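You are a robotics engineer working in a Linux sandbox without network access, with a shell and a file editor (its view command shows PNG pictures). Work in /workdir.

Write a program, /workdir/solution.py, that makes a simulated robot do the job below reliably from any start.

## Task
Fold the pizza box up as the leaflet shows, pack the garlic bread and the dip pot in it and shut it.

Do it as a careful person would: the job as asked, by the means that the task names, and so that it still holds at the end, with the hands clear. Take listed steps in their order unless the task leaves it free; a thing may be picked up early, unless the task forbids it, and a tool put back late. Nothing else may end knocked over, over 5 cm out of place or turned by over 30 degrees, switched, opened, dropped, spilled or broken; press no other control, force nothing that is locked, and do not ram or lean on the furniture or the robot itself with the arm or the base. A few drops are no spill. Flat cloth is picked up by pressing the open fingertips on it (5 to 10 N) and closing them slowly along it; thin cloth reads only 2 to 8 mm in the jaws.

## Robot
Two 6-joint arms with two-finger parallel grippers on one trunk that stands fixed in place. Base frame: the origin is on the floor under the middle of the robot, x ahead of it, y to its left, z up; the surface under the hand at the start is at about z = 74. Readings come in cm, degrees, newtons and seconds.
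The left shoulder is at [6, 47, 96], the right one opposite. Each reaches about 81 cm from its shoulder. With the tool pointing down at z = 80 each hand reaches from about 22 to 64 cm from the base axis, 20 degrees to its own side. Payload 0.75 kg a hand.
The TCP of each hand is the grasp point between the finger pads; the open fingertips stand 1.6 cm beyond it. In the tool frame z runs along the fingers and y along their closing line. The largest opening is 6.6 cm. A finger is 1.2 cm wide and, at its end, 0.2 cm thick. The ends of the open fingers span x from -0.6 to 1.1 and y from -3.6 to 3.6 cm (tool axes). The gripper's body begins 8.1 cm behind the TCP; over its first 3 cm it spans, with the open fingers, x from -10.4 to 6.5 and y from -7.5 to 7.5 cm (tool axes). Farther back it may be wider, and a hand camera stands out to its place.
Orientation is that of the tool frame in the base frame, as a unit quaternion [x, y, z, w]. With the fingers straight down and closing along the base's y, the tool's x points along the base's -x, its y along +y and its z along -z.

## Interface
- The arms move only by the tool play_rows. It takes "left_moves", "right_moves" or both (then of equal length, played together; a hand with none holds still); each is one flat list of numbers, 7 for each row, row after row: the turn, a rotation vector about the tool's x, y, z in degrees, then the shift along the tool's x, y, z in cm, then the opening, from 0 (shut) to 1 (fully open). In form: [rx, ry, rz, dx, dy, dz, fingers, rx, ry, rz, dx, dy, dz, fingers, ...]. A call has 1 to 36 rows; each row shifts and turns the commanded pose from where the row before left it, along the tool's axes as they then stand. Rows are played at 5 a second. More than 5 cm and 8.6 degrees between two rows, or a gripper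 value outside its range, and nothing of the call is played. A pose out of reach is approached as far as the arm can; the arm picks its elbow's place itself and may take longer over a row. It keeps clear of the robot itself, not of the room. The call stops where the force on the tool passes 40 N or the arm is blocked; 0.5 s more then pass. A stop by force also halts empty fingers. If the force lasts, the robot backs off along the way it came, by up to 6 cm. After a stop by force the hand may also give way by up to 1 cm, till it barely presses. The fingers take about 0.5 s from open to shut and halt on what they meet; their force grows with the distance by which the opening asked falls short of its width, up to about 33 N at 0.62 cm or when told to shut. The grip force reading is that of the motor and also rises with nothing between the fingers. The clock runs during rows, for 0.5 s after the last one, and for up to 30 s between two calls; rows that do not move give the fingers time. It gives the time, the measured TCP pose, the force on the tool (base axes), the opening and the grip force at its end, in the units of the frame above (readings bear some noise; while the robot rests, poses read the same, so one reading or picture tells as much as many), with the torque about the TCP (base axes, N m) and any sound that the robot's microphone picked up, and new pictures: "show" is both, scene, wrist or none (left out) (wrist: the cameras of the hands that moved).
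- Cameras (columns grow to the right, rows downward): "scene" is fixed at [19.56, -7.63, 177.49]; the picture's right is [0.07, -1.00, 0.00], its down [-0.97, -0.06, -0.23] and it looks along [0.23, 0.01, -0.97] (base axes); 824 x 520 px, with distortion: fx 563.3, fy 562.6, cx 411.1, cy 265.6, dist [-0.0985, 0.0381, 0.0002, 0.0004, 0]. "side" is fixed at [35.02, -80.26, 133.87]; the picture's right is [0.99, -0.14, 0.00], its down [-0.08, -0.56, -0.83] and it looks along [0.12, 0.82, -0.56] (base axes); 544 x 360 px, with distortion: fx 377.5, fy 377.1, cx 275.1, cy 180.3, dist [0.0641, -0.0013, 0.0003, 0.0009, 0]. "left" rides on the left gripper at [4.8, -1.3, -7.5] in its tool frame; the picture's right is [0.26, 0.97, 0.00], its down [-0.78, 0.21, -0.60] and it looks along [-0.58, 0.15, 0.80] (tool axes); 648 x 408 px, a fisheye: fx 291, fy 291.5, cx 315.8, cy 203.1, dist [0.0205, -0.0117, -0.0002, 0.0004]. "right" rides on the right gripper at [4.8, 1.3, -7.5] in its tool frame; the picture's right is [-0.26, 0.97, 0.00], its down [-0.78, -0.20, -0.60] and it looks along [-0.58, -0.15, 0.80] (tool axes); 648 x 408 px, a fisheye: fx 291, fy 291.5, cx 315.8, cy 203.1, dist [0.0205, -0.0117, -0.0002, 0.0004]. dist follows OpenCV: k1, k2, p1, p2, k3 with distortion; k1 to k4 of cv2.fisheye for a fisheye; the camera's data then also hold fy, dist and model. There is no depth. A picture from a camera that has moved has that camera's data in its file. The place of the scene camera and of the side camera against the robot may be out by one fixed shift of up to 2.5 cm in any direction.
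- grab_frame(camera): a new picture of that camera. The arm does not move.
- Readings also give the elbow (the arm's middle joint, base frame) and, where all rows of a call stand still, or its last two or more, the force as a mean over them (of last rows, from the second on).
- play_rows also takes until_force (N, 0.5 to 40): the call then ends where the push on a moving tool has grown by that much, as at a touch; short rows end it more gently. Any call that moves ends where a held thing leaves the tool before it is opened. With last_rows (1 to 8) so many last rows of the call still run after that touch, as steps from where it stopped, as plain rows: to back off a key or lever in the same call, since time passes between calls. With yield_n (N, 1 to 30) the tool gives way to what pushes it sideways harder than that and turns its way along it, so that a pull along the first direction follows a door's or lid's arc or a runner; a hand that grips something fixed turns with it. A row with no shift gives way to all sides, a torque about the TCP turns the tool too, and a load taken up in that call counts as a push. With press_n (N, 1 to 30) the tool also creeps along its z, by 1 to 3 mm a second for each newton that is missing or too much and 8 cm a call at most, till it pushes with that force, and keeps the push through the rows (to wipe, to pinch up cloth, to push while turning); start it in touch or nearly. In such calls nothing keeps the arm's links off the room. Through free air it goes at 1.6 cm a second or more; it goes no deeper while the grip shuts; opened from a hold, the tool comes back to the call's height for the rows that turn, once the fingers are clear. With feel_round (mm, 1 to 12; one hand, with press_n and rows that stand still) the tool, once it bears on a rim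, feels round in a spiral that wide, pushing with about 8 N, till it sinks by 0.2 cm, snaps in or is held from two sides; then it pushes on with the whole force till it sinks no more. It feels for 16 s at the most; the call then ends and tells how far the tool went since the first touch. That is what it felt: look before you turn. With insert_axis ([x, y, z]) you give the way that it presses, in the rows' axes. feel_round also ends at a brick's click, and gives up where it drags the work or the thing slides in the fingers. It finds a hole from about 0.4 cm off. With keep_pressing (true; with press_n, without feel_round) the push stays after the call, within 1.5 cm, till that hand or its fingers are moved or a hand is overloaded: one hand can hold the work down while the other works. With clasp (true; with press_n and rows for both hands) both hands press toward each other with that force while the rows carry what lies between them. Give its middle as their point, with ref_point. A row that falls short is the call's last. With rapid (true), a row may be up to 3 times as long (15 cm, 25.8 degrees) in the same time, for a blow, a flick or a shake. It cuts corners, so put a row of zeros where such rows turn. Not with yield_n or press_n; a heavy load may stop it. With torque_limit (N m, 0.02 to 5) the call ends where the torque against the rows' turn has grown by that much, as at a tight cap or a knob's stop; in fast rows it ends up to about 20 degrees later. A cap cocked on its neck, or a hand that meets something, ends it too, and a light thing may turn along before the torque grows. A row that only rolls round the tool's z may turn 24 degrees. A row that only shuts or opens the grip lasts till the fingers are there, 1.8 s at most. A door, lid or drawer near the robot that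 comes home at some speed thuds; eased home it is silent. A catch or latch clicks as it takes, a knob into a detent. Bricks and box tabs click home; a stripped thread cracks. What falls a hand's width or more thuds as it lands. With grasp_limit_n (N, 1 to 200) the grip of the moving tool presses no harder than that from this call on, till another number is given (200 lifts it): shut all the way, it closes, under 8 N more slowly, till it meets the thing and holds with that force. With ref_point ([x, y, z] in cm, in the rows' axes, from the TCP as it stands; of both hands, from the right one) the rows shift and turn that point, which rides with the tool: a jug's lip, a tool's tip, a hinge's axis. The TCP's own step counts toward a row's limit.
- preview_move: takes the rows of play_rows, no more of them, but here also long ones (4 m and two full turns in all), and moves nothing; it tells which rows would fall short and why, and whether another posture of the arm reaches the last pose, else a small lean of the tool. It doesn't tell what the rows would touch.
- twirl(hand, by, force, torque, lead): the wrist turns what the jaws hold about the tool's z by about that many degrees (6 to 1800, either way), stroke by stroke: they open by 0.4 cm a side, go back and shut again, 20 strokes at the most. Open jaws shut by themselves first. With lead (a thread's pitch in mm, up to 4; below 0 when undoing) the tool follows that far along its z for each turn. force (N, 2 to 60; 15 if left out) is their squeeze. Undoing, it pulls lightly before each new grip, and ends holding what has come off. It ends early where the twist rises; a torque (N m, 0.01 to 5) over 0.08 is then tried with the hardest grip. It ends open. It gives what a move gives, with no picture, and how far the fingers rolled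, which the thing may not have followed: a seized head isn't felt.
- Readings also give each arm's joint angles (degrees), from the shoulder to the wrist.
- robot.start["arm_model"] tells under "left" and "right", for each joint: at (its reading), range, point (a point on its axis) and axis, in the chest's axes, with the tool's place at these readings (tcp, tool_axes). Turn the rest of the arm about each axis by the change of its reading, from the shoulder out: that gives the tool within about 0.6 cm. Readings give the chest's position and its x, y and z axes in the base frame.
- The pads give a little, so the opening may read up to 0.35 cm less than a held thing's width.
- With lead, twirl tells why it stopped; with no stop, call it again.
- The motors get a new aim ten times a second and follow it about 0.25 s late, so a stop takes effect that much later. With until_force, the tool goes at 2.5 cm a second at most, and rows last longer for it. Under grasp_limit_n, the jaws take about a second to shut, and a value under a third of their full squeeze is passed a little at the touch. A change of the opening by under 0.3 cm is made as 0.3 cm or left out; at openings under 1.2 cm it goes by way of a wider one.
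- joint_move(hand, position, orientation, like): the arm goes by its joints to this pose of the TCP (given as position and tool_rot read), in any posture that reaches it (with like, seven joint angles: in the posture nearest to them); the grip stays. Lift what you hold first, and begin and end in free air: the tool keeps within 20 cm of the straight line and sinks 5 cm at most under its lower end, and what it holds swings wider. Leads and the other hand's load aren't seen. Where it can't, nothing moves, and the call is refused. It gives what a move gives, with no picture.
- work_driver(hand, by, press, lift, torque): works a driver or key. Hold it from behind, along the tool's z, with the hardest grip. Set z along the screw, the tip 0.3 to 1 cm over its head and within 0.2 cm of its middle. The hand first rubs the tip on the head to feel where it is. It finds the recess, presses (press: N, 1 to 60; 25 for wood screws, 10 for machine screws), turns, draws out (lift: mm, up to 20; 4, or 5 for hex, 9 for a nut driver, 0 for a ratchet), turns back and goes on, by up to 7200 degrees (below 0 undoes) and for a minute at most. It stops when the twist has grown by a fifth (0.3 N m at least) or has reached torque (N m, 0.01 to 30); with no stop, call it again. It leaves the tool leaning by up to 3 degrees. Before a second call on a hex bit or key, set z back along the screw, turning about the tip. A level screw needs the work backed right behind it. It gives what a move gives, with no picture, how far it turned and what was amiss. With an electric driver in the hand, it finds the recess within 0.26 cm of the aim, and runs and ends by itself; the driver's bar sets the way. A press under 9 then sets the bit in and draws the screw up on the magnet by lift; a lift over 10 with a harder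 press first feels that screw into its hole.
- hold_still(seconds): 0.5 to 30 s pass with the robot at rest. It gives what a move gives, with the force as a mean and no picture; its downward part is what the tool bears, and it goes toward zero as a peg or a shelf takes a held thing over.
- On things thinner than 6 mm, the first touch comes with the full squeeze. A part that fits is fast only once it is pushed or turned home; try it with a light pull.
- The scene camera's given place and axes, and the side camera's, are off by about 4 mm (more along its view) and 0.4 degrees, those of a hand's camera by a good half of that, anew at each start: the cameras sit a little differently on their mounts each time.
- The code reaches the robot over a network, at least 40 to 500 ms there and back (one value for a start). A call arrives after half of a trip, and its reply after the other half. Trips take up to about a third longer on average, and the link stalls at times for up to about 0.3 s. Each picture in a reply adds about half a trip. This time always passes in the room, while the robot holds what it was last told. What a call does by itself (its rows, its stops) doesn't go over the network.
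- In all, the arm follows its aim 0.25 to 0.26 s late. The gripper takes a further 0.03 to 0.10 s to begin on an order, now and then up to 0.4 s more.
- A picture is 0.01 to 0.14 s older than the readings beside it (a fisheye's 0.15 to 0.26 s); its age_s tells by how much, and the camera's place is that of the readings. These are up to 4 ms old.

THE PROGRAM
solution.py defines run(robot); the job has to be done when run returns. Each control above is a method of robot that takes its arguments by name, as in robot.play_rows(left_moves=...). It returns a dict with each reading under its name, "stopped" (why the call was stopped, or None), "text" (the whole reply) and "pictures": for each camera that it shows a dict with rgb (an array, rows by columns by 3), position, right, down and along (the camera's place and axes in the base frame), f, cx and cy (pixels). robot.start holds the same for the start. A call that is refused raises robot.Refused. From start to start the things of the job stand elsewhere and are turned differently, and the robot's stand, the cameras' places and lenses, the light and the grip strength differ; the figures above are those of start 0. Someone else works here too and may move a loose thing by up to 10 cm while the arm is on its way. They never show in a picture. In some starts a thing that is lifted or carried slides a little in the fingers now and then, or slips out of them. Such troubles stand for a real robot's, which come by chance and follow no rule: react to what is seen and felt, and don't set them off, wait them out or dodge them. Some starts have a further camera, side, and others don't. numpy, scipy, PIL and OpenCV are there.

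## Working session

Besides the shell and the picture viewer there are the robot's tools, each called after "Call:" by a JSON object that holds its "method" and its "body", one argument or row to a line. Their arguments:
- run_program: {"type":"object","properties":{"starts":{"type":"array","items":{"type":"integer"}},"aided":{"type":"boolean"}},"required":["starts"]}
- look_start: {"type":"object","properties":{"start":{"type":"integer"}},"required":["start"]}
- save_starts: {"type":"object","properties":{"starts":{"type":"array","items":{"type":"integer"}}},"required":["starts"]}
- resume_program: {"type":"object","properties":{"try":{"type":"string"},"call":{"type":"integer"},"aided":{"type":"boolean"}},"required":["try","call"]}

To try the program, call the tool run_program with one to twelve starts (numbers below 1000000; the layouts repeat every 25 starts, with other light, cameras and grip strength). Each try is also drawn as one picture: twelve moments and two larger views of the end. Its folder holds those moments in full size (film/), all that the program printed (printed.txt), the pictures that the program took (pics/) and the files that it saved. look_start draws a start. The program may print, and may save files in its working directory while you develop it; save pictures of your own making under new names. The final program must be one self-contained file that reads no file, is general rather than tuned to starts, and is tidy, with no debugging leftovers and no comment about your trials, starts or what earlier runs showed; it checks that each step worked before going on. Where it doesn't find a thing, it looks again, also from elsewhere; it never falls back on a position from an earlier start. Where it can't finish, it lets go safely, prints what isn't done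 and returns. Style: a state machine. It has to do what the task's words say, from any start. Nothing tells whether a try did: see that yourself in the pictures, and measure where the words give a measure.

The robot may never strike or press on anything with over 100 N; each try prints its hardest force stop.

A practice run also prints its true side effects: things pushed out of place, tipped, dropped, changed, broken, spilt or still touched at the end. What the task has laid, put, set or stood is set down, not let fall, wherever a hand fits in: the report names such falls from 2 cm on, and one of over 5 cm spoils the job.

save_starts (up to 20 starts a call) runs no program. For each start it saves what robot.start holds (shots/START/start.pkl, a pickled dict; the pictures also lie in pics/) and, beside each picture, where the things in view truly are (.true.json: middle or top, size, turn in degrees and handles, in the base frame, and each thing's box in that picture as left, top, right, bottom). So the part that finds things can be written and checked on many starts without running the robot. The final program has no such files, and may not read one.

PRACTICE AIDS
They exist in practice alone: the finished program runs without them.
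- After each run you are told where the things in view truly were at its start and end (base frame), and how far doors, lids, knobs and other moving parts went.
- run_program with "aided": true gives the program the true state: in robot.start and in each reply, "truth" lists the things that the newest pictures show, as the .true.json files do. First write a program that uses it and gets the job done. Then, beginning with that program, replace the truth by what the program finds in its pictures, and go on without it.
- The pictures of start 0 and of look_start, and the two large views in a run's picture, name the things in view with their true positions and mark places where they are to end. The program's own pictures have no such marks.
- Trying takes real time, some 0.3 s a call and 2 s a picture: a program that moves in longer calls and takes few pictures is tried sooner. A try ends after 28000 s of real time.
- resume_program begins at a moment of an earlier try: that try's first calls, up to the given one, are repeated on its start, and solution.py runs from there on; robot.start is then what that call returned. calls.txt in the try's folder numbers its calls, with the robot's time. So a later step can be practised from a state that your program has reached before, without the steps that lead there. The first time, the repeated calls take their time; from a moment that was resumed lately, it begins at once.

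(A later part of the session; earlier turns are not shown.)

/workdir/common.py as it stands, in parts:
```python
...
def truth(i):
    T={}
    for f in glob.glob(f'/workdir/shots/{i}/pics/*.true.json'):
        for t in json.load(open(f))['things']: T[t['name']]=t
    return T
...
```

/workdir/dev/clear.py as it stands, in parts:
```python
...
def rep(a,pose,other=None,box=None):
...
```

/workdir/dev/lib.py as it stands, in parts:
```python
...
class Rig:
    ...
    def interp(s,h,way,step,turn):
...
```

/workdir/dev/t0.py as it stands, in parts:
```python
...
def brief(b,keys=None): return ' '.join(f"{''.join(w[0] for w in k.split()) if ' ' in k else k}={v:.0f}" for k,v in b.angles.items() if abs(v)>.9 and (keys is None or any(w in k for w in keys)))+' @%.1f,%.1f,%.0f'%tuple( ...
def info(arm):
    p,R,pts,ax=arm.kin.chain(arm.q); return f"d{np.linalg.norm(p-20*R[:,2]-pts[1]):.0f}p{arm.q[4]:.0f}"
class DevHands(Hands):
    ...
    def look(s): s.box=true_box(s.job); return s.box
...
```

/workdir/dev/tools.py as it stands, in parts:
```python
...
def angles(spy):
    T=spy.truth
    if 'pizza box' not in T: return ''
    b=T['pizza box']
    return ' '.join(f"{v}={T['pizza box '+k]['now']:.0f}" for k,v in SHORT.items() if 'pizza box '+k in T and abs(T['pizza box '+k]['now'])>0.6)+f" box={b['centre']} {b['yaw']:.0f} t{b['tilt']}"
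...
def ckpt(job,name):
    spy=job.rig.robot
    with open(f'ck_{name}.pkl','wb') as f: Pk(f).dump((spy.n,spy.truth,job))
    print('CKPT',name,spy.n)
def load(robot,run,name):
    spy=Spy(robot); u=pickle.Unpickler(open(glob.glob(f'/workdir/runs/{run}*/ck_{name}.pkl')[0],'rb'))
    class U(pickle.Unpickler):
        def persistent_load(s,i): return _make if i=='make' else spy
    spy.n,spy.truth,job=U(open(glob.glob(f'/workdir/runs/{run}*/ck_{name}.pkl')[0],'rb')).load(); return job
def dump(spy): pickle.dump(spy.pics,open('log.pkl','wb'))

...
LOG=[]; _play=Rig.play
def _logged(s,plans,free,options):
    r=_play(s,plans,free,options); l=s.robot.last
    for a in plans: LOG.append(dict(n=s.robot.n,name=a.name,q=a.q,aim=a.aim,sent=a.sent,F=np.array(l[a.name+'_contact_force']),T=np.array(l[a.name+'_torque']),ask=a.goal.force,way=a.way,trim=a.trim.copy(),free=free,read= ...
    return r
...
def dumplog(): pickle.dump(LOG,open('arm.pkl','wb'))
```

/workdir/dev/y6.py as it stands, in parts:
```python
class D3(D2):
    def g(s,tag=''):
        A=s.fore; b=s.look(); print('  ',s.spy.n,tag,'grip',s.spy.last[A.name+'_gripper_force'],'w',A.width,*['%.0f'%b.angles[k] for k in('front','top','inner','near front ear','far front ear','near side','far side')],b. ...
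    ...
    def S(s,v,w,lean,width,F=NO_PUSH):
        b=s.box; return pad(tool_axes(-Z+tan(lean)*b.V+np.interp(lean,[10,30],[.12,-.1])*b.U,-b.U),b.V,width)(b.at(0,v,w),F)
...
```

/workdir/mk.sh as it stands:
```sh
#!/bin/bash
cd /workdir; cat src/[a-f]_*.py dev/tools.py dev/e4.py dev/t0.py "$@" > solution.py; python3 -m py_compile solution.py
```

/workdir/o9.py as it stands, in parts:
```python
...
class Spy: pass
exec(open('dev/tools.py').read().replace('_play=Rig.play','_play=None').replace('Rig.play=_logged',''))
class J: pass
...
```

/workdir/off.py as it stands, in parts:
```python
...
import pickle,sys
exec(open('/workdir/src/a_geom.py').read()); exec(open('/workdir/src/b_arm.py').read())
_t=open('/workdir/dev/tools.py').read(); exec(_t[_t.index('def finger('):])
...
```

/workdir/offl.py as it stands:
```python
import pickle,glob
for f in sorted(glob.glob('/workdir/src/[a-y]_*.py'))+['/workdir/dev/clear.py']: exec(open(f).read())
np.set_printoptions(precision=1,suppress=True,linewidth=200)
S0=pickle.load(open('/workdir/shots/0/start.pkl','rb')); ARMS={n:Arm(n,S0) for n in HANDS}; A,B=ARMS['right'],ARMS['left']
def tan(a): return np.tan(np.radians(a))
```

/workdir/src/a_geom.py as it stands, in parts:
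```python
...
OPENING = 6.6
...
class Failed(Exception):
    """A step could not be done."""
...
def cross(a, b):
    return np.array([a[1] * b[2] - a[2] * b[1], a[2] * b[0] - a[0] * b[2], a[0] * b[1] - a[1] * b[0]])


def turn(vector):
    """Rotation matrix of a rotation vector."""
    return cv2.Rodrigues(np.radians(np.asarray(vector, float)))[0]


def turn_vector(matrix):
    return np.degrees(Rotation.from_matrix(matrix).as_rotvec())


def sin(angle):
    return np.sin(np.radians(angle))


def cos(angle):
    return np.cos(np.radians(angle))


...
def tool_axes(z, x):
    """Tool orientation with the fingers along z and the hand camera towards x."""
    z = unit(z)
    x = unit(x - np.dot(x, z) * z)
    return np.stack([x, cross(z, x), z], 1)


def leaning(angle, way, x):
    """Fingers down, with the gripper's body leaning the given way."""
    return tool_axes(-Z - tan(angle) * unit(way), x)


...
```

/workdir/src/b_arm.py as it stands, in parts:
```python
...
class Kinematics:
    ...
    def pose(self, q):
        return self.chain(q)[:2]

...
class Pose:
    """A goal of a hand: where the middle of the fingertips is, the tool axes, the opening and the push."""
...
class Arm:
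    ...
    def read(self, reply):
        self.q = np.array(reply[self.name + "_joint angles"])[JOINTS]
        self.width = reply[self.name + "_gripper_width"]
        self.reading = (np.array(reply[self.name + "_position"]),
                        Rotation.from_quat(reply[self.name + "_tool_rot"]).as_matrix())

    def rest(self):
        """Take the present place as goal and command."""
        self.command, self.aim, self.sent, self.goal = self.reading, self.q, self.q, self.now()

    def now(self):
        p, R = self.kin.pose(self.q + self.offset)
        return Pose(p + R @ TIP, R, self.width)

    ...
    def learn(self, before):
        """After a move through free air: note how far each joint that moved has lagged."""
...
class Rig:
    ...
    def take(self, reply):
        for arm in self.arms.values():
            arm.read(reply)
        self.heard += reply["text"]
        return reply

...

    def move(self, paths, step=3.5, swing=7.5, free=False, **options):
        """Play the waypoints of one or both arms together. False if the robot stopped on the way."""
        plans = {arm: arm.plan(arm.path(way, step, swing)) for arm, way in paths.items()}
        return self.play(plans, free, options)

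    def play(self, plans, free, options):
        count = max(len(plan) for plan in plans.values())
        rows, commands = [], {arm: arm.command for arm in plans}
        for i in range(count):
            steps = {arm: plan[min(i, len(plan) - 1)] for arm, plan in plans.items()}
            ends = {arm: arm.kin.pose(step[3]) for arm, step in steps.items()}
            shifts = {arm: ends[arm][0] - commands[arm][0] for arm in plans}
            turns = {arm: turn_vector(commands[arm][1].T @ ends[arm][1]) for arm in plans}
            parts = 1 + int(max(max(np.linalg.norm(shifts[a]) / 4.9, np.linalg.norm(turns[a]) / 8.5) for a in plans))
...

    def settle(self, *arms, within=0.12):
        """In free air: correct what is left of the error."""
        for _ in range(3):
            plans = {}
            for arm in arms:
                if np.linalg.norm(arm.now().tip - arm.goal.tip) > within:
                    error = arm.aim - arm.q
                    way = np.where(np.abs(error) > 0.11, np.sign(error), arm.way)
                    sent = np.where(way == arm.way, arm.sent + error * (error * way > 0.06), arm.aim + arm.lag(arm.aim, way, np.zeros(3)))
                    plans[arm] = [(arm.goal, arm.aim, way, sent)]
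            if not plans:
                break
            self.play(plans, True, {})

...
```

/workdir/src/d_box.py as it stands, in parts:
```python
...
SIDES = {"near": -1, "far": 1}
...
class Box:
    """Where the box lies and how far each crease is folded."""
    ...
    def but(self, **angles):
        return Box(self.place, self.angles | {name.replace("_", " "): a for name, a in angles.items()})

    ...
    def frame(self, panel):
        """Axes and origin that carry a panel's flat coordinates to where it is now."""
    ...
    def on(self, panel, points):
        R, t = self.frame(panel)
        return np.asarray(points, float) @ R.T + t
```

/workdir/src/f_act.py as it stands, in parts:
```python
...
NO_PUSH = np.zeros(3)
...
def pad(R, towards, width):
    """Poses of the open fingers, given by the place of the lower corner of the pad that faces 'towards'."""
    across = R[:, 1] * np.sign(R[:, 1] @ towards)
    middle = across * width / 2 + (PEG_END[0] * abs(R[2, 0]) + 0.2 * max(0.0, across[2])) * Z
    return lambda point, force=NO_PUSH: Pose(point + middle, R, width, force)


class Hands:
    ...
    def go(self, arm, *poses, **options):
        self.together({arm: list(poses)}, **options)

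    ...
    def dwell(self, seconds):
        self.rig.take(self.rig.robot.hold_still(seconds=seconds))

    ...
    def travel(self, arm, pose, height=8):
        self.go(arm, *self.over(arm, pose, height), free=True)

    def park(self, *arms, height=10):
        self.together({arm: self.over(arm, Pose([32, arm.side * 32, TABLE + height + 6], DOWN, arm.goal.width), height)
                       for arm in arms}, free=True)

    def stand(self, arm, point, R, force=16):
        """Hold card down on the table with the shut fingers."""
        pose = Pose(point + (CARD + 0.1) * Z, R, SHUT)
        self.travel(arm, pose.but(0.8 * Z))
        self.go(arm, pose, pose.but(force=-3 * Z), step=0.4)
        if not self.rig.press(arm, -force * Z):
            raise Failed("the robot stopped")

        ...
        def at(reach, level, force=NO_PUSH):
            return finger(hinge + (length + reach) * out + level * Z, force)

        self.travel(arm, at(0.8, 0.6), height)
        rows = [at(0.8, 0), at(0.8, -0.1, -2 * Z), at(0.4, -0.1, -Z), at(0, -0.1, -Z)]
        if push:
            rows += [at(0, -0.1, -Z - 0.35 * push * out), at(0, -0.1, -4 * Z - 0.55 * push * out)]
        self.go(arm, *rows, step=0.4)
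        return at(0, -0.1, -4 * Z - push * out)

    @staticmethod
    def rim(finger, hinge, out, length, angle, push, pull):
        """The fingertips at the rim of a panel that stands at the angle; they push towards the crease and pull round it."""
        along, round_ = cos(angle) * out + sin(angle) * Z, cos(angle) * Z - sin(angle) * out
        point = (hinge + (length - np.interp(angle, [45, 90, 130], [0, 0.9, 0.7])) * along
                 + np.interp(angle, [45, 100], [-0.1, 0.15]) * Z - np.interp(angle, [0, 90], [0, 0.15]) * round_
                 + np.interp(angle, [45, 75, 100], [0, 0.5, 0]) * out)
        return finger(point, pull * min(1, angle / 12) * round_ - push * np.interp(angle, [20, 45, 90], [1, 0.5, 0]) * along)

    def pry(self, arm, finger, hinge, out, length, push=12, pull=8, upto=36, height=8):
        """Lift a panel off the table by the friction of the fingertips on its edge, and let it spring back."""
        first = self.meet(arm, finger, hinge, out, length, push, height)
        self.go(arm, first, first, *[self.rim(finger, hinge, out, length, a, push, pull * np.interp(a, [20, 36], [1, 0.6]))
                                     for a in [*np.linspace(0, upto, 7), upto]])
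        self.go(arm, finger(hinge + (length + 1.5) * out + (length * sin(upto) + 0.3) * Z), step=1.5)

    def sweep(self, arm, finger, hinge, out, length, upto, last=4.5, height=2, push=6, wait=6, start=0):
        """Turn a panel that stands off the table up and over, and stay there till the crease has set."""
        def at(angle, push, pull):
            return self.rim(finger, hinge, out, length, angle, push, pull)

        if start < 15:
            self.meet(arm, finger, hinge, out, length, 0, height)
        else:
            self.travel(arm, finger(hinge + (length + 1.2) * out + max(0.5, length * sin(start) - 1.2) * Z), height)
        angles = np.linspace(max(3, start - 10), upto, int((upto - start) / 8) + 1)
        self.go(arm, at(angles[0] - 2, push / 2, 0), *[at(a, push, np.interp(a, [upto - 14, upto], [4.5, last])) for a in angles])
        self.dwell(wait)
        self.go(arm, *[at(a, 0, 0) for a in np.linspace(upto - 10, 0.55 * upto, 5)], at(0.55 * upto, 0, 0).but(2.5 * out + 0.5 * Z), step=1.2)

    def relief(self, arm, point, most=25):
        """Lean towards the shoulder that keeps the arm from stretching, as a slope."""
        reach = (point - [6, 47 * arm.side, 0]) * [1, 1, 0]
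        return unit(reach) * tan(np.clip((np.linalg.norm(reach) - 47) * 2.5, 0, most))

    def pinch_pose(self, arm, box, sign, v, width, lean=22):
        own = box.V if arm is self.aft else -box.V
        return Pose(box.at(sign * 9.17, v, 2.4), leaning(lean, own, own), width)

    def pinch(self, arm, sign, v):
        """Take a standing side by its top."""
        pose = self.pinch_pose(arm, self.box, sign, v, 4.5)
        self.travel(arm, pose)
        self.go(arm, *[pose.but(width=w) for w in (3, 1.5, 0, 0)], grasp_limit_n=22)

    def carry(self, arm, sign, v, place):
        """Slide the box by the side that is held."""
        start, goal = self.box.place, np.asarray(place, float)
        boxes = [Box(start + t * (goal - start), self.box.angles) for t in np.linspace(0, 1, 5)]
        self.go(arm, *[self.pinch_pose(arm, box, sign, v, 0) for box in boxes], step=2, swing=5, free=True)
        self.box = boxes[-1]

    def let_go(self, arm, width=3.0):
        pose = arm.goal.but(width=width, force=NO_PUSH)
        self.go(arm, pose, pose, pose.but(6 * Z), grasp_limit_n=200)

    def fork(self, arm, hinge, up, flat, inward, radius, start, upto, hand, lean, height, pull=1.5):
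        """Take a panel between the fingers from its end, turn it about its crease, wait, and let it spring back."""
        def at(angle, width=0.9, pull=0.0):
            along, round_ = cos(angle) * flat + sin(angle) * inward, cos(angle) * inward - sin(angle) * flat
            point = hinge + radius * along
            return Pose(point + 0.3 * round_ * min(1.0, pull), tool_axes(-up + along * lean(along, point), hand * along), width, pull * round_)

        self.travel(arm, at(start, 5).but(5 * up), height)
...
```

```bash
cd /workdir; python3 - <<'E'
from common import *
T=truth(1)
for k,v in T.items(): print(k,{a:b for a,b in v.items() if a not in('name','box')})
E
```

```text
pizza box {'centre': [38.6, -1.4, 74.1], 'size': [18.3, 19.3, 0.3], 'yaw': 7.0, 'tilt': 0, 'foot_top_z': [74.0, 74.3]}
garlic bread {'centre': [56.6, 39.3, 75.2], 'size': [14.0, 5.4, 2.4], 'yaw': 115.0, 'tilt': 0, 'foot_top_z': [74.0, 76.4]}
pizza box inside {'top': [38.5, -1.2, 74.3], 'size': [15.6, 15.6], 'yaw': 7.0}
dip pot {'centre': [41.4, -38.5, 75.1], 'size': [5.2, 5.2, 2.2], 'yaw': 73.0, 'tilt': 0, 'foot_top_z': [74.0, 76.2]}
pizza box back wall {'centre': [37.0, 10.6, 74.1], 'moves': 'turns', 'axis': [0.99, 0.13, 0.0], 'pivot': [37.3, 8.2, 74.1], 'now': -0.0, 'shut_open': [90.0, 0.0]}
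pizza box left back ear {'centre': [25.5, 9.0, 74.1], 'handles': [[26.2, 11.3, 74.1]], 'moves': 'turns', 'axis': [0.99, 0.13, 0.0], 'pivot': [25.8, 6.3, 74.1], 'now': 0.0, 'shut_open': [90.0, 0.0]}
pizza box lid {'centre': [35.5, 22.1, 74.1], 'moves': 'turns', 'axis': [0.99, 0.13, 0.0], 'pivot': [36.7, 13.0, 74.1], 'now': 0.0, 'shut_open': [90.0, 0.0]}
pizza box left lid wing {'centre': [24.9, 21.1, 74.1], 'handles': [[23.4, 22.0, 74.1]], 'moves': 'turns', 'axis': [-0.13, 0.99, 0.0], 'pivot': [26.9, 21.0, 74.1], 'now': 0.0, 'shut_open': [90.0, 0.0]}
pizza box right back ear {'centre': [48.5, 12.1, 74.1], 'handles': [[47.8, 14.1, 74.1]], 'moves': 'turns', 'axis': [0.99, 0.13, 0.0], 'pivot': [48.9, 9.3, 74.1], 'now': 0.0, 'shut_open': [90.0, 0.0]}
pizza box left side {'centre': [27.0, -2.9, 74.1], 'moves': 'turns', 'axis': [-0.13, 0.99, 0.0], 'pivot': [29.5, -2.6, 74.1], 'now': 0.0, 'shut_open': [90.0, 0.0]}
pizza box left front ear {'centre': [28.7, -15.1, 74.1], 'handles': [[29.9, -17.2, 74.1]], 'moves': 'turns', 'axis': [-0.99, -0.13, 0.0], 'pivot': [28.2, -12.2, 74.1], 'now': -0.0, 'shut_open': [90.0, 0.0]}
pizza box right lid wing {'centre': [46.0, 23.8, 74.1], 'handles': [[47.2, 25.1, 74.1]], 'moves': 'turns', 'axis': [0.13, -0.99, 0.0], 'pivot': [44.1, 23.2, 74.1], 'now': 0.0, 'shut_open': [90.0, 0.0]}
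pizza box front wall {'centre': [40.1, -13.4, 74.1], 'moves': 'turns', 'axis': [-0.99, -0.13, 0.0], 'pivot': [39.8, -11.0, 74.1], 'now': -0.0, 'shut_open': [90.0, 0.0]}
pizza box wall top {'centre': [40.5, -16.2, 74.1], 'moves': 'turns', 'axis': [-0.99, -0.13, 0.0], 'pivot': [40.5, -15.9, 74.1], 'now': -0.0, 'shut_open': [90.0, 0.0]}
pizza box inner wall {'centre': [40.9, -18.9, 74.1], 'handles': [[41.1, -20.5, 74.1]], 'moves': 'turns', 'axis': [-0.99, -0.13, 0.0], 'pivot': [40.5, -16.5, 74.1], 'now': 0.0, 'shut_open': [90.0, 0.0]}
pizza box right side {'centre': [50.1, 0.1, 74.1], 'moves': 'turns', 'axis': [0.13, -0.99, 0.0], 'pivot': [47.6, -0.2, 74.1], 'now': 0.0, 'shut_open': [90.0, 0.0]}
```

```bash
cd /workdir; cat > dev/r.py <<'E'
def run(robot):
    job=load(robot,'083','down'); d=D3(job); spy=d.spy; A,B=d.fore,d.aft; b=d.look(); V=b.V; d.quiet=True
    try:
        p=A.now().but(width=3.2); d.go(A,p,p); d.go(A,d.S(-10,.6,0,3.2),step=.3); d.g('low')
        p=A.goal.but(width=0,force=NO_PUSH); d.go(A,p,p,p); d.g('sq')
        for lean,F in ((4,0),(8,0),(12,0),(12,6),(6,6),(0,6),(-4,6),(4,6),(12,6),(4,6),(-4,6),(4,6),(12,6),(4,6),(0,6),(0,0)):
            q=d.S(-9.8,.6,lean,A.width).but(width=0,force=-F*V); d.go(A,q,q); d.g(f'l{lean} F{F}')
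        ckpt(job,'through')
    except Failed as e: print('FAILED',e)
    print(brief(d.look())); dumplog(); dump(spy)
E
./mk.sh dev/y4.py dev/y5.py dev/y6.py dev/r.py
```

```text
(no output)
```

Call:
{"method": "resume_program", "body": {
  "try": "083_start1",
  "call": 174,
  "aided": true
}}

```text
start 1: the program ran to its end; ended at 428 s after 19 calls; force stops 0; side effects: pizza box is still touched; pizza box front is still touched; pizza box inner is still touched; picture: runs/091_start1/film.png
truly, at the start (base frame, cm): pizza box middle [38.6, -1.4, 74.1], turned 7.0 degrees; garlic bread middle [56.6, 39.3, 75.2], turned 115.0 degrees; pizza box inside top [38.5, -1.2, 74.3], turned 7.0 degrees; dip pot middle [41.4, -38.5, 75.1], turned 73.0 degrees; pizza box back wall middle [37.0, 10.6, 74.1], turned to -0.0 degrees (shut 90.0, open 0.0); pizza box left back ear middle [25.5, 9.0, 74.1], turned to 0.0 degrees (shut 90.0, open 0.0); pizza box lid middle [35.5, 22.1, 74.1], turned to 0.0 degrees (shut 90.0, open 0.0); pizza box left lid wing middle [24.9, 21.1, 74.1], turned to 0.0 degrees (shut 90.0, open 0.0); pizza box right back ear middle [48.5, 12.1, 74.1], turned to 0.0 degrees (shut 90.0, open 0.0); pizza box left side middle [27.0, -2.9, 74.1], turned to 0.0 degrees (shut 90.0, open 0.0); pizza box left front ear middle [28.7, -15.1, 74.1], turned to -0.0 degrees (shut 90.0, open 0.0); pizza box right lid wing middle [46.0, 23.8, 74.1], turned to 0.0 degrees (shut 90.0, open 0.0); pizza box front wall middle [40.1, -13.4, 74.1], turned to -0.0 degrees (shut 90.0, open 0.0); pizza box wall top middle [40.5, -16.2, 74.1], turned to -0.0 degrees (shut 90.0, open 0.0); pizza box inner wall middle [40.9, -18.9, 74.1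], turned to 0.0 degrees (shut 90.0, open 0.0); pizza box right side middle [50.1, 0.1, 74.1], turned to 0.0 degrees (shut 90.0, open 0.0)
truly, at the end (base frame, cm): pizza box middle [34.3, 3.4, 74.1], turned 0.0 degrees; garlic bread middle [56.6, 39.3, 75.2], turned 115.0 degrees; pizza box inside top [34.3, 3.6, 74.3], turned 0.0 degrees; dip pot middle [41.4, -38.5, 75.1], turned 73.0 degrees; pizza box front wall middle [34.4, -6.3, 76.6], turned to 89.5 degrees (shut 90.0, open 0.0); pizza box inner wall middle [34.4, -5.6, 76.7], turned to 94.7 degrees (shut 90.0, open 0.0); pizza box wall top middle [34.4, -5.9, 79.1], turned to 85.9 degrees (shut 90.0, open 0.0); pizza box back wall middle [34.2, 15.5, 74.1], turned to 0.0 degrees (shut 90.0, open 0.0); pizza box right back ear middle [40.6, 13.1, 76.5], turned to 83.8 degrees (shut 90.0, open 0.0); pizza box left back ear middle [27.9, 12.9, 76.6], turned to 85.1 degrees (shut 90.0, open 0.0); pizza box right side middle [43.4, 3.5, 76.6], turned to 91.2 degrees (shut 90.0, open 0.0); pizza box left side middle [25.2, 3.3, 76.6], turned to 90.6 degrees (shut 90.0, open 0.0); pizza box lid middle [34.2, 27.1, 74.2], turned to -0.0 degrees (shut 90.0, open 0.0); pizza box right lid wing middle [44.8, 27.5, 74.2], turned to 0.1 degrees (shut 90.0, open 0.0); pizza box left lid wing middle [23.5, 27.4, 74.2], turned to 0.1 degrees (shut 90.0, open 0.0); pizza box lid flap middle [34.1, 38.3, 74.2], turned to 0.0 degrees (shut 90.0, open 0.0)
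truly, parts that move: pizza box back wall turns from 90 (shut) to 0 (open) degrees: -0 at the start, -0 to -0 on the way, 0 at the end; pizza box left back ear turns from 90 (shut) to 0 (open) degrees: 0 at the start, 0 to 85.1 on the way, 85.1 at the end; pizza box lid turns from 90 (shut) to 0 (open) degrees: 0 at the start, 0 to 0 on the way, -0 at the end; pizza box left lid wing turns from 90 (shut) to 0 (open) degrees: 0 at the start, 0 to 0.1 on the way, 0.1 at the end; pizza box right back ear turns from 90 (shut) to 0 (open) degrees: 0 at the start, 0 to 83.8 on the way, 83.8 at the end; pizza box left side turns from 90 (shut) to 0 (open) degrees: 0 at the start, 0 to 90.7 on the way, 90.6 at the end; pizza box left front ear turns from 90 (shut) to 0 (open) degrees: -0 at the start, -0 to -0 on the way, -0 at the end; pizza box right lid wing turns from 90 (shut) to 0 (open) degrees: 0 at the start, 0 to 0.1 on the way, 0.1 at the end
   176 low grip 1.2 w 3.24 89 98 55 90 90 91 91 [ 0.04 -8.19  0.59] [-12. -16.   4.] [34.95  4.11 -1.  ]
   177 sq grip 20.7 w 2.52 89 97 62 90 90 91 91 [-0.11 -8.39  0.53] [ -8. -10.   6.] [34.95  4.11  0.  ]
   178 l4 F0 grip 20.7 w 2.48 89 96 64 90 90 91 91 [-0.05 -8.39  0.49] [ 12.  22. -10.] [34.95  4.11  0.  ]
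   179 l8 F0 grip 20.7 w 2.48 89 95 65 90 90 91 91 [-0.11 -8.4   0.51] [ 12.  21. -11.] [34.95  4.11  0.  ]
   180 l12 F0 grip 20.6 w 2.4 89 93 67 90 90 91 91 [-0.13 -8.43  0.58] [ 11.  19. -13.] [34.95  4.11  0.  ]
   181 l12 F6 grip 20.9 w 2.36 89 92 69 90 90 91 91 [-0.13 -8.47  0.54] [  7.  18. -12.] [34.95  4.11  0.  ]
   182 l6 F6 grip 20.4 w 2.32 89 91 70 90 90 91 91 [-0.09 -8.52  0.67] [-10. -10.   6.] [34.95  3.91  0.  ]
   183 l0 F6 grip 21.0 w 2.36 89 91 71 90 90 91 91 [-0.12 -8.53  0.65] [-10.  -8.   4.] [34.95  3.91  0.  ]
   184 l-4 F6 grip 21.3 w 2.4 89 90 72 90 90 91 91 [-0.04 -8.55  0.62] [-11. -10.   5.] [34.95  3.91  0.  ]
   185 l4 F6 grip 20.9 w 1.0 90 70 108 90 90 91 91 [-0.08 -9.1   0.6 ] [ 6. 14. -2.] [34.95  3.91  0.  ]
   186 l12 F6 grip 20.7 w 1.28 90 72 107 90 90 91 91 [-0.04 -9.08  0.53] [12. 27. -8.] [34.95  3.81  0.  ]
   SOUND 187 heard: click, click
   187 l4 F6 grip 21.5 w 0.88 90 83 98 90 90 91 91 [-0.03 -9.27  0.45] [-10. -11.   6.] [34.85  3.51  0.  ]
   188 l-4 F6 grip 20.9 w 0.88 90 84 96 90 90 91 91 [-0.06 -9.3   0.46] [-8. -7.  1.] [34.85  3.51  0.  ]
   189 l4 F6 grip 20.9 w 0.88 90 84 96 90 90 91 91 [ 0.02 -9.23  0.44] [ 12.  28. -10.] [34.75  3.51  0.  ]
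   190 l12 F6 grip 20.4 w 1.24 89 84 95 90 90 91 91 [-0.2  -9.03  0.45] [ 12.  27. -11.] [34.65  3.21  1.  ]
   191 l4 F6 grip 21.3 w 0.88 90 86 95 90 90 91 91 [ 0.01 -9.27  0.42] [-11. -10.   4.] [34.55  3.01  0.  ]
   192 l0 F6 grip 21.4 w 0.84 90 86 95 90 90 91 91 [ 0.03 -9.29  0.42] [-8. -5.  1.] [34.55  3.01  0.  ]
   193 l0 F0 grip 21.0 w 0.84 90 86 95 90 90 91 91 [-0.02 -9.26  0.46] [ 11.  16. -10.] [34.55  3.01  0.  ]
CKPT through 193
front=90 top=86 inner=95 ns=91 nfe=90 nbe=85 fs=91 ffe=90 fbe=84 @34.6,3.0,0
```

```bash
cd /workdir
cat > dev/y7.py <<'E'
class D4(D3):
    def raise_lid(s):
        A,B=s.fore,s.aft; b=s.look(); V=b.V
        s.stand(A,b.at(0,2),leaning(25,-V,-b.U),14)
        for i in range(4):
            b=s.look(); V=b.V
            if b.angles['back']>6: break
            s.pry(B,pad(leaning(8,V,-b.U),-V,3.2),b.at(0,9.65),V,27.37,(7,9,5,7)[i],pull=1.5,upto=30,height=8); print(brief(s.look(),('back','lid','flap')),info(A),info(B))
        a0=b.angles['back']; f=pad(leaning(35,V,-b.U),-V,2.0)
        def P(a,l):
            c=b.but(back=a,lid=l); e=c.on('flap',[0,37.02,-.15]); t=a+l
            return f(c.on('flap',[0,35,-.15-2*tan(max(0,55-t))*cos(max(0,55-t))]) if t>55 else e+2*(-sin(35)*V-cos(35)*Z))
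        p=P(a0,b.angles['lid']); s.travel(B,p.but(2.5*V),12); s.go(B,p,*[P(a,min(11,a-a0)) for a in np.linspace(a0+3,92,14)]); s.dwell(5)
        s.go(B,*[P(a,0) for a in np.linspace(85,45,5)]); s.go(B,B.goal.but(3*V+3*Z),free=True)
    def wing(s,name,upto=125):
        A,B=s.fore,s.aft; b=s.look(); sign=SIDES[name]; R,_=b.frame('lid')
        s.fork(B,b.on('lid',[sign*8.7,29.3,0]),R[:,1],sign*R[:,0],R[:,2],3.0,0,upto,sign,lambda d,p:0.5*np.clip(-sign*d@b.U+.5,0,1),26)
def run(robot):
    job=load(robot,'091','through'); d=D4(job); spy=d.spy; A,B=d.fore,d.aft
    try:
        d.let_go(A); d.park(A,B); print(brief(d.look()))
        d.raise_lid(); ckpt(job,'lid'); print(brief(d.look()))
        d.wing('far'); d.wing('near'); ckpt(job,'wings')
    except Failed as e: print('FAILED',e)
    print(brief(d.look())); dumplog(); dump(spy)
E
cat > o10.py <<'E'
exec(open('offl.py').read())
b=Box([35,3,0],{'back':55}); R,_=b.frame('lid')
for sign in (1,-1):
  for hand in (1,-1):
    for a in (0,45,90,125):
        along=cos(a)*sign*R[:,0]+sin(a)*R[:,2]; p=b.on('lid',[sign*8.7,29.3,0])+3*along
        print(sign,hand,a,rep(B,Pose(p,tool_axes(-R[:,1]-0*along+-along*0.5*np.clip(-sign*along@b.U+.5,0,1),hand*along),.9),None,b.but(**{('far' if sign>0 else 'near')+'_wing':a})))
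E
python3 o10.py
```

```text
1 1 0 NO IK
1 1 45 d43 fr40 p58 r132 xmin99 flap:0.6
1 1 90 d45 fr22 p61 r105 xmin99 flap:0.6
1 1 125 d40 fr3 p45 r91 xmin99 flap:0.0
1 -1 0 d44 fr40 p59 r-6 xmin99 flap:0.8
1 -1 45 d44 fr40 p59 r-47 xmin99 flap:0.8
1 -1 90 d45 fr22 p61 r-74 xmin99 far wing:1.1
1 -1 125 d40 fr2 p45 r-87 xmin99 flap:0.6
-1 1 0 d24 fr47 p43 r-2 xmin99 lid:1.0
-1 1 45 d26 fr45 p43 r48 xmin99 flap:0.6
-1 1 90 d31 fr21 p49 r118 xmin99 flap:0.6
-1 1 125 d38 fr20 p69 r148 xmin99 flap:0.0
-1 -1 0 NO IK
-1 -1 45 d26 fr44 p42 r-130 xmin99 flap:0.8
-1 -1 90 d32 fr21 p49 r-60 xmin99 near wing:1.1
-1 -1 125 d38 fr20 p69 r-31 xmin99 flap:0.6
```

```bash
cd /workdir; sed -i 's/3.0,0,upto,sign,lambda d,p:0.5\*/3.0,0,upto,-sign,lambda d,p:-0.5*/' dev/y7.py; ./mk.sh dev/y4.py dev/y5.py dev/y6.py dev/y7.py
```

```text
(no output)
```

Call:
{"method": "resume_program", "body": {
  "try": "091_start1",
  "call": 193,
  "aided": true
}}

```text
start 1: the program ran to its end; ended at 514 s after 32 calls; force stops 0; side effects: pizza box is still touched; pizza box left dust is still touched; pizza box flap is still touched; picture: runs/092_start1/film.png
truly, at the start (base frame, cm): pizza box middle [38.6, -1.4, 74.1], turned 7.0 degrees; garlic bread middle [56.6, 39.3, 75.2], turned 115.0 degrees; pizza box inside top [38.5, -1.2, 74.3], turned 7.0 degrees; dip pot middle [41.4, -38.5, 75.1], turned 73.0 degrees; pizza box back wall middle [37.0, 10.6, 74.1], turned to -0.0 degrees (shut 90.0, open 0.0); pizza box left back ear middle [25.5, 9.0, 74.1], turned to 0.0 degrees (shut 90.0, open 0.0); pizza box lid middle [35.5, 22.1, 74.1], turned to 0.0 degrees (shut 90.0, open 0.0); pizza box left lid wing middle [24.9, 21.1, 74.1], turned to 0.0 degrees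 (shut 90.0, open 0.0); pizza box right back ear middle [48.5, 12.1, 74.1], turned to 0.0 degrees (shut 90.0, open 0.0); pizza box left side middle [27.0, -2.9, 74.1], turned to 0.0 degrees (shut 90.0, open 0.0); pizza box left front ear middle [28.7, -15.1, 74.1], turned to -0.0 degrees (shut 90.0, open 0.0); pizza box right lid wing middle [46.0, 23.8, 74.1], turned to 0.0 degrees (shut 90.0, open 0.0); pizza box front wall middle [40.1, -13.4, 74.1], turned to -0.0 degrees (shut 90.0, open 0.0); pizza box wall top middle [40.5, -16.2, 74.1], turned to -0.0 degrees (shut 90.0, open 0.0); pizza box inner wall middle [40.9, -18.9, 74.1], turned to 0.0 degrees (shut 90.0, open 0.0); pizza box right side middle [50.1, 0.1, 74.1], turned to 0.0 degrees (shut 90.0, open 0.0)
truly, at the end (base frame, cm): pizza box middle [34.7, 4.8, 74.1], turned 0.0 degrees; garlic bread middle [56.6, 39.3, 75.2], turned 115.0 degrees; pizza box inside top [34.7, 5.0, 74.3], turned 0.0 degrees; dip pot middle [41.4, -38.5, 75.1], turned 73.0 degrees; pizza box left lid wing middle [24.8, 23.4, 85.5], turned to 53.5 degrees (shut 90.0, open 0.0); pizza box left side middle [25.5, 4.8, 76.6], turned to 90.3 degrees (shut 90.0, open 0.0); pizza box right side middle [43.8, 4.8, 76.6], turned to 90.0 degrees (shut 90.0, open 0.0); pizza box inner wall middle [34.7, -4.2, 76.7], turned to 92.9 degrees (shut 90.0, open 0.0); pizza box front wall middle [34.7, -4.9, 76.6], turned to 89.4 degrees (shut 90.0, open 0.0); pizza box wall top middle [34.7, -4.5, 79.1], turned to 86.3 degrees (shut 90.0, open 0.0); pizza box lid flap middle [34.6, 32.0, 92.2], turned to -8.6 degrees (shut 90.0, open 0.0); pizza box back wall middle [34.7, 16.3, 75.8], turned to 41.6 degrees (shut 90.0, open 0.0); pizza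 box left back ear middle [28.3, 14.3, 76.6], turned to 86.7 degrees (shut 90.0, open 0.0); pizza box right back ear middle [41.1, 14.3, 76.6], turned to 86.3 degrees (shut 90.0, open 0.0); pizza box lid middle [34.6, 24.3, 84.2], turned to 6.1 degrees (shut 90.0, open 0.0); pizza box right lid wing middle [44.4, 23.3, 85.5], turned to 57.1 degrees (shut 90.0, open 0.0)
truly, parts that move: pizza box back wall turns from 90 (shut) to 0 (open) degrees: -0 at the start, -0 to 83 on the way, 41.6 at the end; pizza box left back ear turns from 90 (shut) to 0 (open) degrees: 0 at the start, 0 to 89.2 on the way, 86.7 at the end; pizza box lid turns from 90 (shut) to 0 (open) degrees: 0 at the start, 0 to 25.2 on the way, 6.1 at the end; pizza box left lid wing turns from 90 (shut) to 0 (open) degrees: 0 at the start, 0 to 53.5 on the way, 53.5 at the end; pizza box right back ear turns from 90 (shut) to 0 (open) degrees: 0 at the start, 0 to 89.2 on the way, 86.3 at the end; pizza box left side turns from 90 (shut) to 0 (open) degrees: 0 at the start, 0 to 90.7 on the way, 90.3 at the end; pizza box left front ear turns from 90 (shut) to 0 (open) degrees: -0 at the start, -0 to -0 on the way, -0 at the end; pizza box right lid wing turns from 90 (shut) to 0 (open) degrees: 0 at the start, 0 to 99.7 on the way, 57.1 at the end
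front=89 top=86 inner=93 ns=91 nfe=90 nbe=85 fs=91 ffe=90 fbe=84 @34.4,3.8,0
201 pry l[ 0.2 -0.7 -0. ] F11 d33p54 w3.2 front=89 top=86 inner=93 lid=2 ns=91 nfe=90 nbe=85 fs=91 ffe=90 fbe=84 @34.9,4.5,0
202 pry l[ 0.  -0.  -0.1] F12 d32p56 w3.2  @34.9,4.5,0
lid=2 nbe=85 fbe=84 @34.9,4.5,0 d52p38 d32p56
205 pry l[ 0.1 -0.4 -0. ] F10 d33p54 w3.3 back=11 lid=23 flap=2 @34.9,4.4,0
206 pry l[ 0.1 -0.2  0. ] F14 d33p56 w3.2 back=-0 lid=4 @34.9,4.4,0
lid=4 nbe=85 fbe=84 @34.9,4.4,0 d52p38 d33p56
209 pry l[ 0.3 -0.3  0. ] F12 d33p54 w3.2 back=13 lid=22 @34.9,4.4,0
210 pry l[ 0.2 -0.1  0.1] F15 d33p56 w3.2 back=-0 lid=4 @34.9,4.4,0
lid=4 nbe=85 fbe=84 @34.9,4.4,0 d52p38 d33p56
213 pry l[ 0.2 -0.3  0. ] F11 d33p54 w3.2 back=12 lid=22 @34.9,4.4,0
214 pry l[ 0.1  0.  -0. ] F14 d33p57 w3.2 back=-0 lid=4 @34.9,4.4,0
lid=4 nbe=85 fbe=84 @34.9,4.4,0 d52p38 d33p57
216 raise_lid l[ 0.2 -0.1 -0.1] F14 d45p55 w2.0 back=81 lid=25 nbe=89 fbe=89 @34.9,4.4,0
217 dwelt back=83 lid=23 @34.9,4.4,0
218 raise_lid l[ 0.1  0.1 -0.1] F6 d33p61 w2.0 back=37 lid=9 nbe=86 fbe=86 @34.9,4.4,0
CKPT lid 219
front=89 top=86 inner=93 back=34 lid=9 flap=2 ns=90 nfe=90 nbe=86 fs=90 ffe=90 fbe=86 @34.9,4.4,0
221 fork l[0.4 0.4 0.4] F14 d34p34 w1.0 back=31 lid=12 fw=98 @34.6,4.6,2
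222 dwelt  @34.6,4.6,2
223 fork l[ 0.1 -0.   0. ] F9 d41p68 w2.3 back=34 lid=9 fw=57 @34.6,4.6,2
   TEXT 225 stopped in row 21 (left hand): the held thing left the tool; the commanded pose is now the measured one
stopped: stopped in row 21 (left hand): the held thing left the tool; the commanded pose is now the measured one
225 fork l[0. 0. 0.] F3 d22p44 w1.0 back=42 lid=6 flap=-9 nw=54 @35.0,4.4,0
FAILED the robot stopped
front=89 top=86 inner=93 back=42 lid=6 flap=-9 ns=90 nfe=90 nbe=87 nw=54 fs=90 ffe=90 fbe=86 fw=57 @35.0,4.4,0
```

View /workdir/runs/092_start1/film.png

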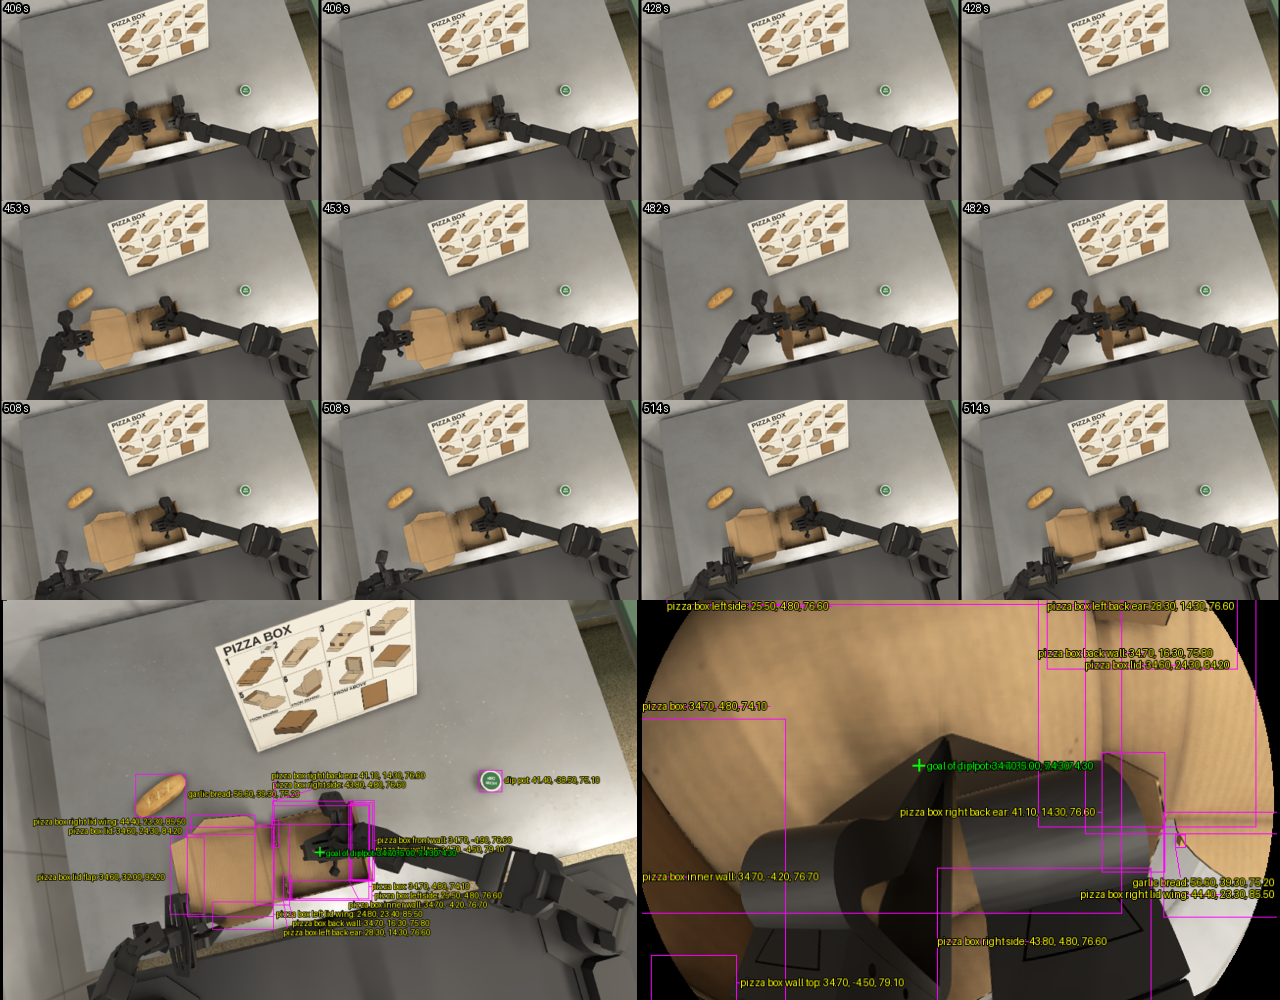

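```bash
cd /workdir
python3 - <<'E'
import re
s=open('src/b_arm.py').read()
old=s[s.index("    def play(self"):s.index("    def settle(self")]
new='''    @staticmethod
    def rows(plans):
        """The plans as rows within the robot's limits; each with its step of the plan and the commanded pose."""
        rows, commands = [], {arm: arm.command for arm in plans}
        for i in range(max(len(plan) for plan in plans.values())):
            steps = {arm: plan[min(i, len(plan) - 1)] for arm, plan in plans.items()}
            ends = {arm: arm.kin.pose(step[3]) for arm, step in steps.items()}
            shifts = {arm: ends[arm][0] - commands[arm][0] for arm in plans}
            turns = {arm: turn_vector(commands[arm][1].T @ ends[arm][1]) for arm in plans}
            parts = 1 + int(max(max(np.linalg.norm(shifts[a]) / 4.9, np.linalg.norm(turns[a]) / 8.5) for a in plans))
            for _ in range(parts):
                row = {}
                for arm, step in steps.items():
                    p, R = commands[arm]
                    opening = min(1.0, max(0.0, step[0].width / OPENING))
                    commands[arm] = (p + shifts[arm] / parts, R @ turn(turns[arm] / parts))
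                    row[arm] = ([*(turns[arm] / parts), *(R.T @ shifts[arm] / parts), opening], step, commands[arm])
                rows.append(row)
        return rows

    def play(self, plans, free, options, carrying=False):
        """Card that slips in the jaws stops the robot too; unless something is carried, the move then goes on."""
        before, rows = {arm: arm.q for arm in plans}, self.rows(plans)
        while rows:
            chunk = rows[:36]
            moves = {arm.name + "_moves": [float(v) for row in chunk for v in row[arm][0]] for arm in chunk[0]}
            reply = self.take(self.robot.play_rows(**moves, **options))
            if "out of reach" in reply["text"]:
                self.relax()
                raise Failed("a pose is out of reach")
            stop = reply["stopped"] and re.search(r"row (\\d+)", reply["stopped"])
            done = min(int(stop.group(1)), len(chunk)) if stop else len(chunk)
            for arm, (_, step, command) in chunk[done - 1].items():
                (arm.goal, arm.aim, arm.way, arm.sent), arm.command = step, command
            rows = rows[done:]
            if reply["stopped"]:
                if carrying or "left the tool" not in reply["stopped"]:
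                    self.relax()
                    return False
                for arm in self.arms.values():
                    arm.command = arm.reading
                rows = self.rows({arm: [(arm.goal, arm.aim, arm.way, arm.sent)] + [row[arm][1] for row in rows if arm in row]
                                  for arm in self.arms.values()})
        if free:
            for arm in plans:
                arm.learn(before[arm])
        return True

    def relax(self):
        """After a stop both arms are commanded to where they are."""
        for arm in self.arms.values():
            width = arm.goal.width
            arm.rest()
            arm.goal.width = width

'''
s=s.replace(old,new)
s=s.replace('''    def move(self, paths, step=3.5, swing=7.5, free=False, **options):''','''    def move(self, paths, step=3.5, swing=7.5, free=False, carrying=False, **options):''').replace("return self.play(plans, free, options)\n","return self.play(plans, free, options, carrying)\n")
open('src/b_arm.py','w').write(s)
s=open('dev/tools.py').read()
s=s.replace("def _logged(s,plans,free,options):\n    r=_play(s,plans,free,options)","def _logged(s,plans,free,options,carrying=False):\n    r=_play(s,plans,free,options,carrying)")
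open('dev/tools.py','w').write(s)
E
cat > o10.py <<'E'
exec(open('offl.py').read())
for place in ([35,4,0],[40,-3,0],[40,-3,-15]):
  b=Box(place,{'back':36,'lid':8}); R,_=b.frame('lid'); print(place,'hold',rep(A,Pose(b.at(0,2,.3),leaning(25,-b.V,-b.U),.3)))
  for sign in (1,-1):
    for a in (0,45,90,140):
        along=cos(a)*sign*R[:,0]+sin(a)*R[:,2]; p=b.on('lid',[sign*8.7,28.6,0])+1.9*along
        print(sign,a,rep(B,Pose(p,tool_axes(-R[:,1]-along*.9,-sign*along),.6),None,b.but(**{('far' if sign>0 else 'near')+'_wing':a})))
  for a in (0,45,70,90,110):
        along=cos(a)*R[:,1]+sin(a)*R[:,2]; p=b.on('lid',[0,32.87,0])+1.2*along
        print('flap',a,rep(B,Pose(p,tool_axes(-along,-b.U),.6),Pose(b.at(0,2,.3),leaning(25,-b.V,-b.U),.3)))
E
python3 o10.py
```

```text
[35, 4, 0] hold d53 fr22 p39 r41 xmin29
1 0 d55 fr42 p110 r-12 xmin99 far wing:0.3
1 45 d53 fr20 p96 r-41 xmin99 far wing:0.3
1 90 d45 fr4 p63 r-64 xmin99 far wing:0.3
1 140 d31 fr-16 p14 r-81 xmin99 flap:0.0
-1 0 d9 fr-151 p42 r-133 xmin99 near wing:0.3
-1 45 d21 fr-40 p28 r149 xmin99 near wing:0.3
-1 90 d31 fr4 p53 r130 xmin99 near wing:0.3
-1 140 d37 fr26 p77 r140 xmin99 flap:0.0
flap 0 d31 fr54 p63 r-33 xmin99 gap24.3
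flap 45 d37 fr1 p63 r28 xmin99 gap19.3
flap 70 d42 fr-18 p80 r47 xmin99 gap13.9
flap 90 d45 fr-28 p95 r54 xmin99 gap9.9
flap 110 d47 fr-36 p109 r57 xmin99 gap7.2
[40, -3, 0] hold d50 fr28 p38 r27 xmin34
1 0 NO IK
1 45 d60 fr24 p113 r-29 xmin99 far wing:0.3
1 90 d52 fr4 p72 r-59 xmin99 far wing:0.3
1 140 d39 fr-20 p20 r-74 xmin99 flap:0.0
-1 0 d17 fr-154 p39 r-134 xmin99 near wing:0.3
-1 45 d28 fr-39 p27 r147 xmin99 near wing:0.3
-1 90 d39 fr3 p57 r134 xmin99 near wing:0.3
-1 140 d45 fr28 p82 r147 xmin99 flap:0.0
flap 0 d36 fr57 p57 r-24 xmin99 gap24.3
flap 45 d44 fr1 p68 r33 xmin99 gap19.3
flap 70 d50 fr-17 p89 r46 xmin99 gap13.9
flap 90 d53 fr-28 p106 r49 xmin99 gap9.9
flap 110 d56 fr-41 p121 r47 xmin99 gap7.2
[40, -3, -15] hold d49 fr22 p31 r47 xmin33
1 0 NO IK
1 45 NO IK
1 90 d58 fr4 p87 r-74 xmin99 far wing:0.3
1 140 d44 fr12 p25 r-120 xmin99 flap:0.0
-1 0 d21 fr139 p38 r-104 xmin99 near wing:0.3
-1 45 d30 fr-2 p18 r84 xmin99 near wing:0.3
-1 90 d42 fr4 p61 r110 xmin99 near wing:0.3
-1 140 d52 fr20 p97 r137 xmin99 flap:0.0
flap 0 d47 fr48 p75 r-23 xmin99 gap24.3
flap 45 d51 fr1 p75 r15 xmin99 gap19.3
flap 70 d53 fr-22 p88 r28 xmin99 gap13.9
flap 90 d55 fr-37 p101 r33 xmin99 gap9.9
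flap 110 d57 fr-52 p113 r32 xmin99 gap7.2
```

```bash
cd /workdir; python3 - <<'E'
s=open('dev/y7.py').read()
s=s[:s.index("    def wing(")]+'''    def wing(s,name,upto=148):
        A,B=s.fore,s.aft; b=s.look(); sign=SIDES[name]; R,_=b.frame('lid'); c=b.on('lid',[sign*8.7,28.8,0]); up=R[:,1]
        def at(a,w=.6,F=0):
            al,rd=cos(a)*sign*R[:,0]+sin(a)*R[:,2],cos(a)*R[:,2]-sin(a)*sign*R[:,0]; k=np.interp(al@b.U,[-1,0],[.25,.7])
            return Pose(c+(3.2-1.5*k)*al+.25*rd*min(1,F),tool_axes(-up-k*al,-sign*al),w,F*rd)
        p=at(0,5); s.travel(B,p.but(-5*p.R[:,2]),26)
        s.go(B,p,at(0,2.5),at(0),at(0),*[at(a,F=1) for a in np.linspace(5,upto,14)],step=1.3); s.dwell(5)
        s.go(B,at(upto-10,1.2),*[at(a,w) for a,w in zip(np.linspace(upto-25,72,5),(1.4,1.6,1.9,2.2,2.4))],at(72,2.4).but(5*up),step=2)
    def crush(s,name):
        A,B=s.fore,s.aft; b=s.look(); sign=SIDES[name]; R,_=b.frame('lid'); c=b.on('lid',[sign*8.7,28.6,0]); up=R[:,1]; e,n=sign*R[:,0],R[:,2]
        def at(a,extra=0):
            E=4.1*(cos(a)*e+sin(a)*n); roll=np.interp(a,[60,90,130],[38,28,0]); y=cos(roll)*n+sin(roll)*e; w=(E@n+.3)/cos(roll)
            E=E+np.interp(a,[110,165],[0,.6])*e
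            return Pose(c+E+.15*y-w/2*y,tool_axes(-up,-cross(y,up)*np.sign(cross(y,up)@b.U)),min(6.6,w+extra))
        a0=b.angles[name+' wing']; p=at(a0,1.6); s.travel(B,p.but(9*up),26); s.go(B,p,at(a0,.5))
        for aa in ((a0,80,90),(100,110,120,130),(140,150,160,168,168)): s.go(B,*[at(a) for a in aa],step=.6,swing=4)
        s.dwell(5); s.go(B,at(150),at(130),at(110,1.5),at(100,2),step=1); s.go(B,B.goal.but(9*up),free=True)
def run(robot):
    job=load(robot,'092','lid'); d=D4(job); spy=d.spy; A,B=d.fore,d.aft
    try:
        d.wing('far'); d.crush('far'); d.wing('near'); d.crush('near'); ckpt(job,'wings')
    except Failed as e: print('FAILED',e)
    print(brief(d.look())); dumplog(); dump(spy)
'''
open('dev/y7.py','w').write(s)
E
./mk.sh dev/y4.py dev/y5.py dev/y6.py dev/y7.py
```

```text
(no output)
```

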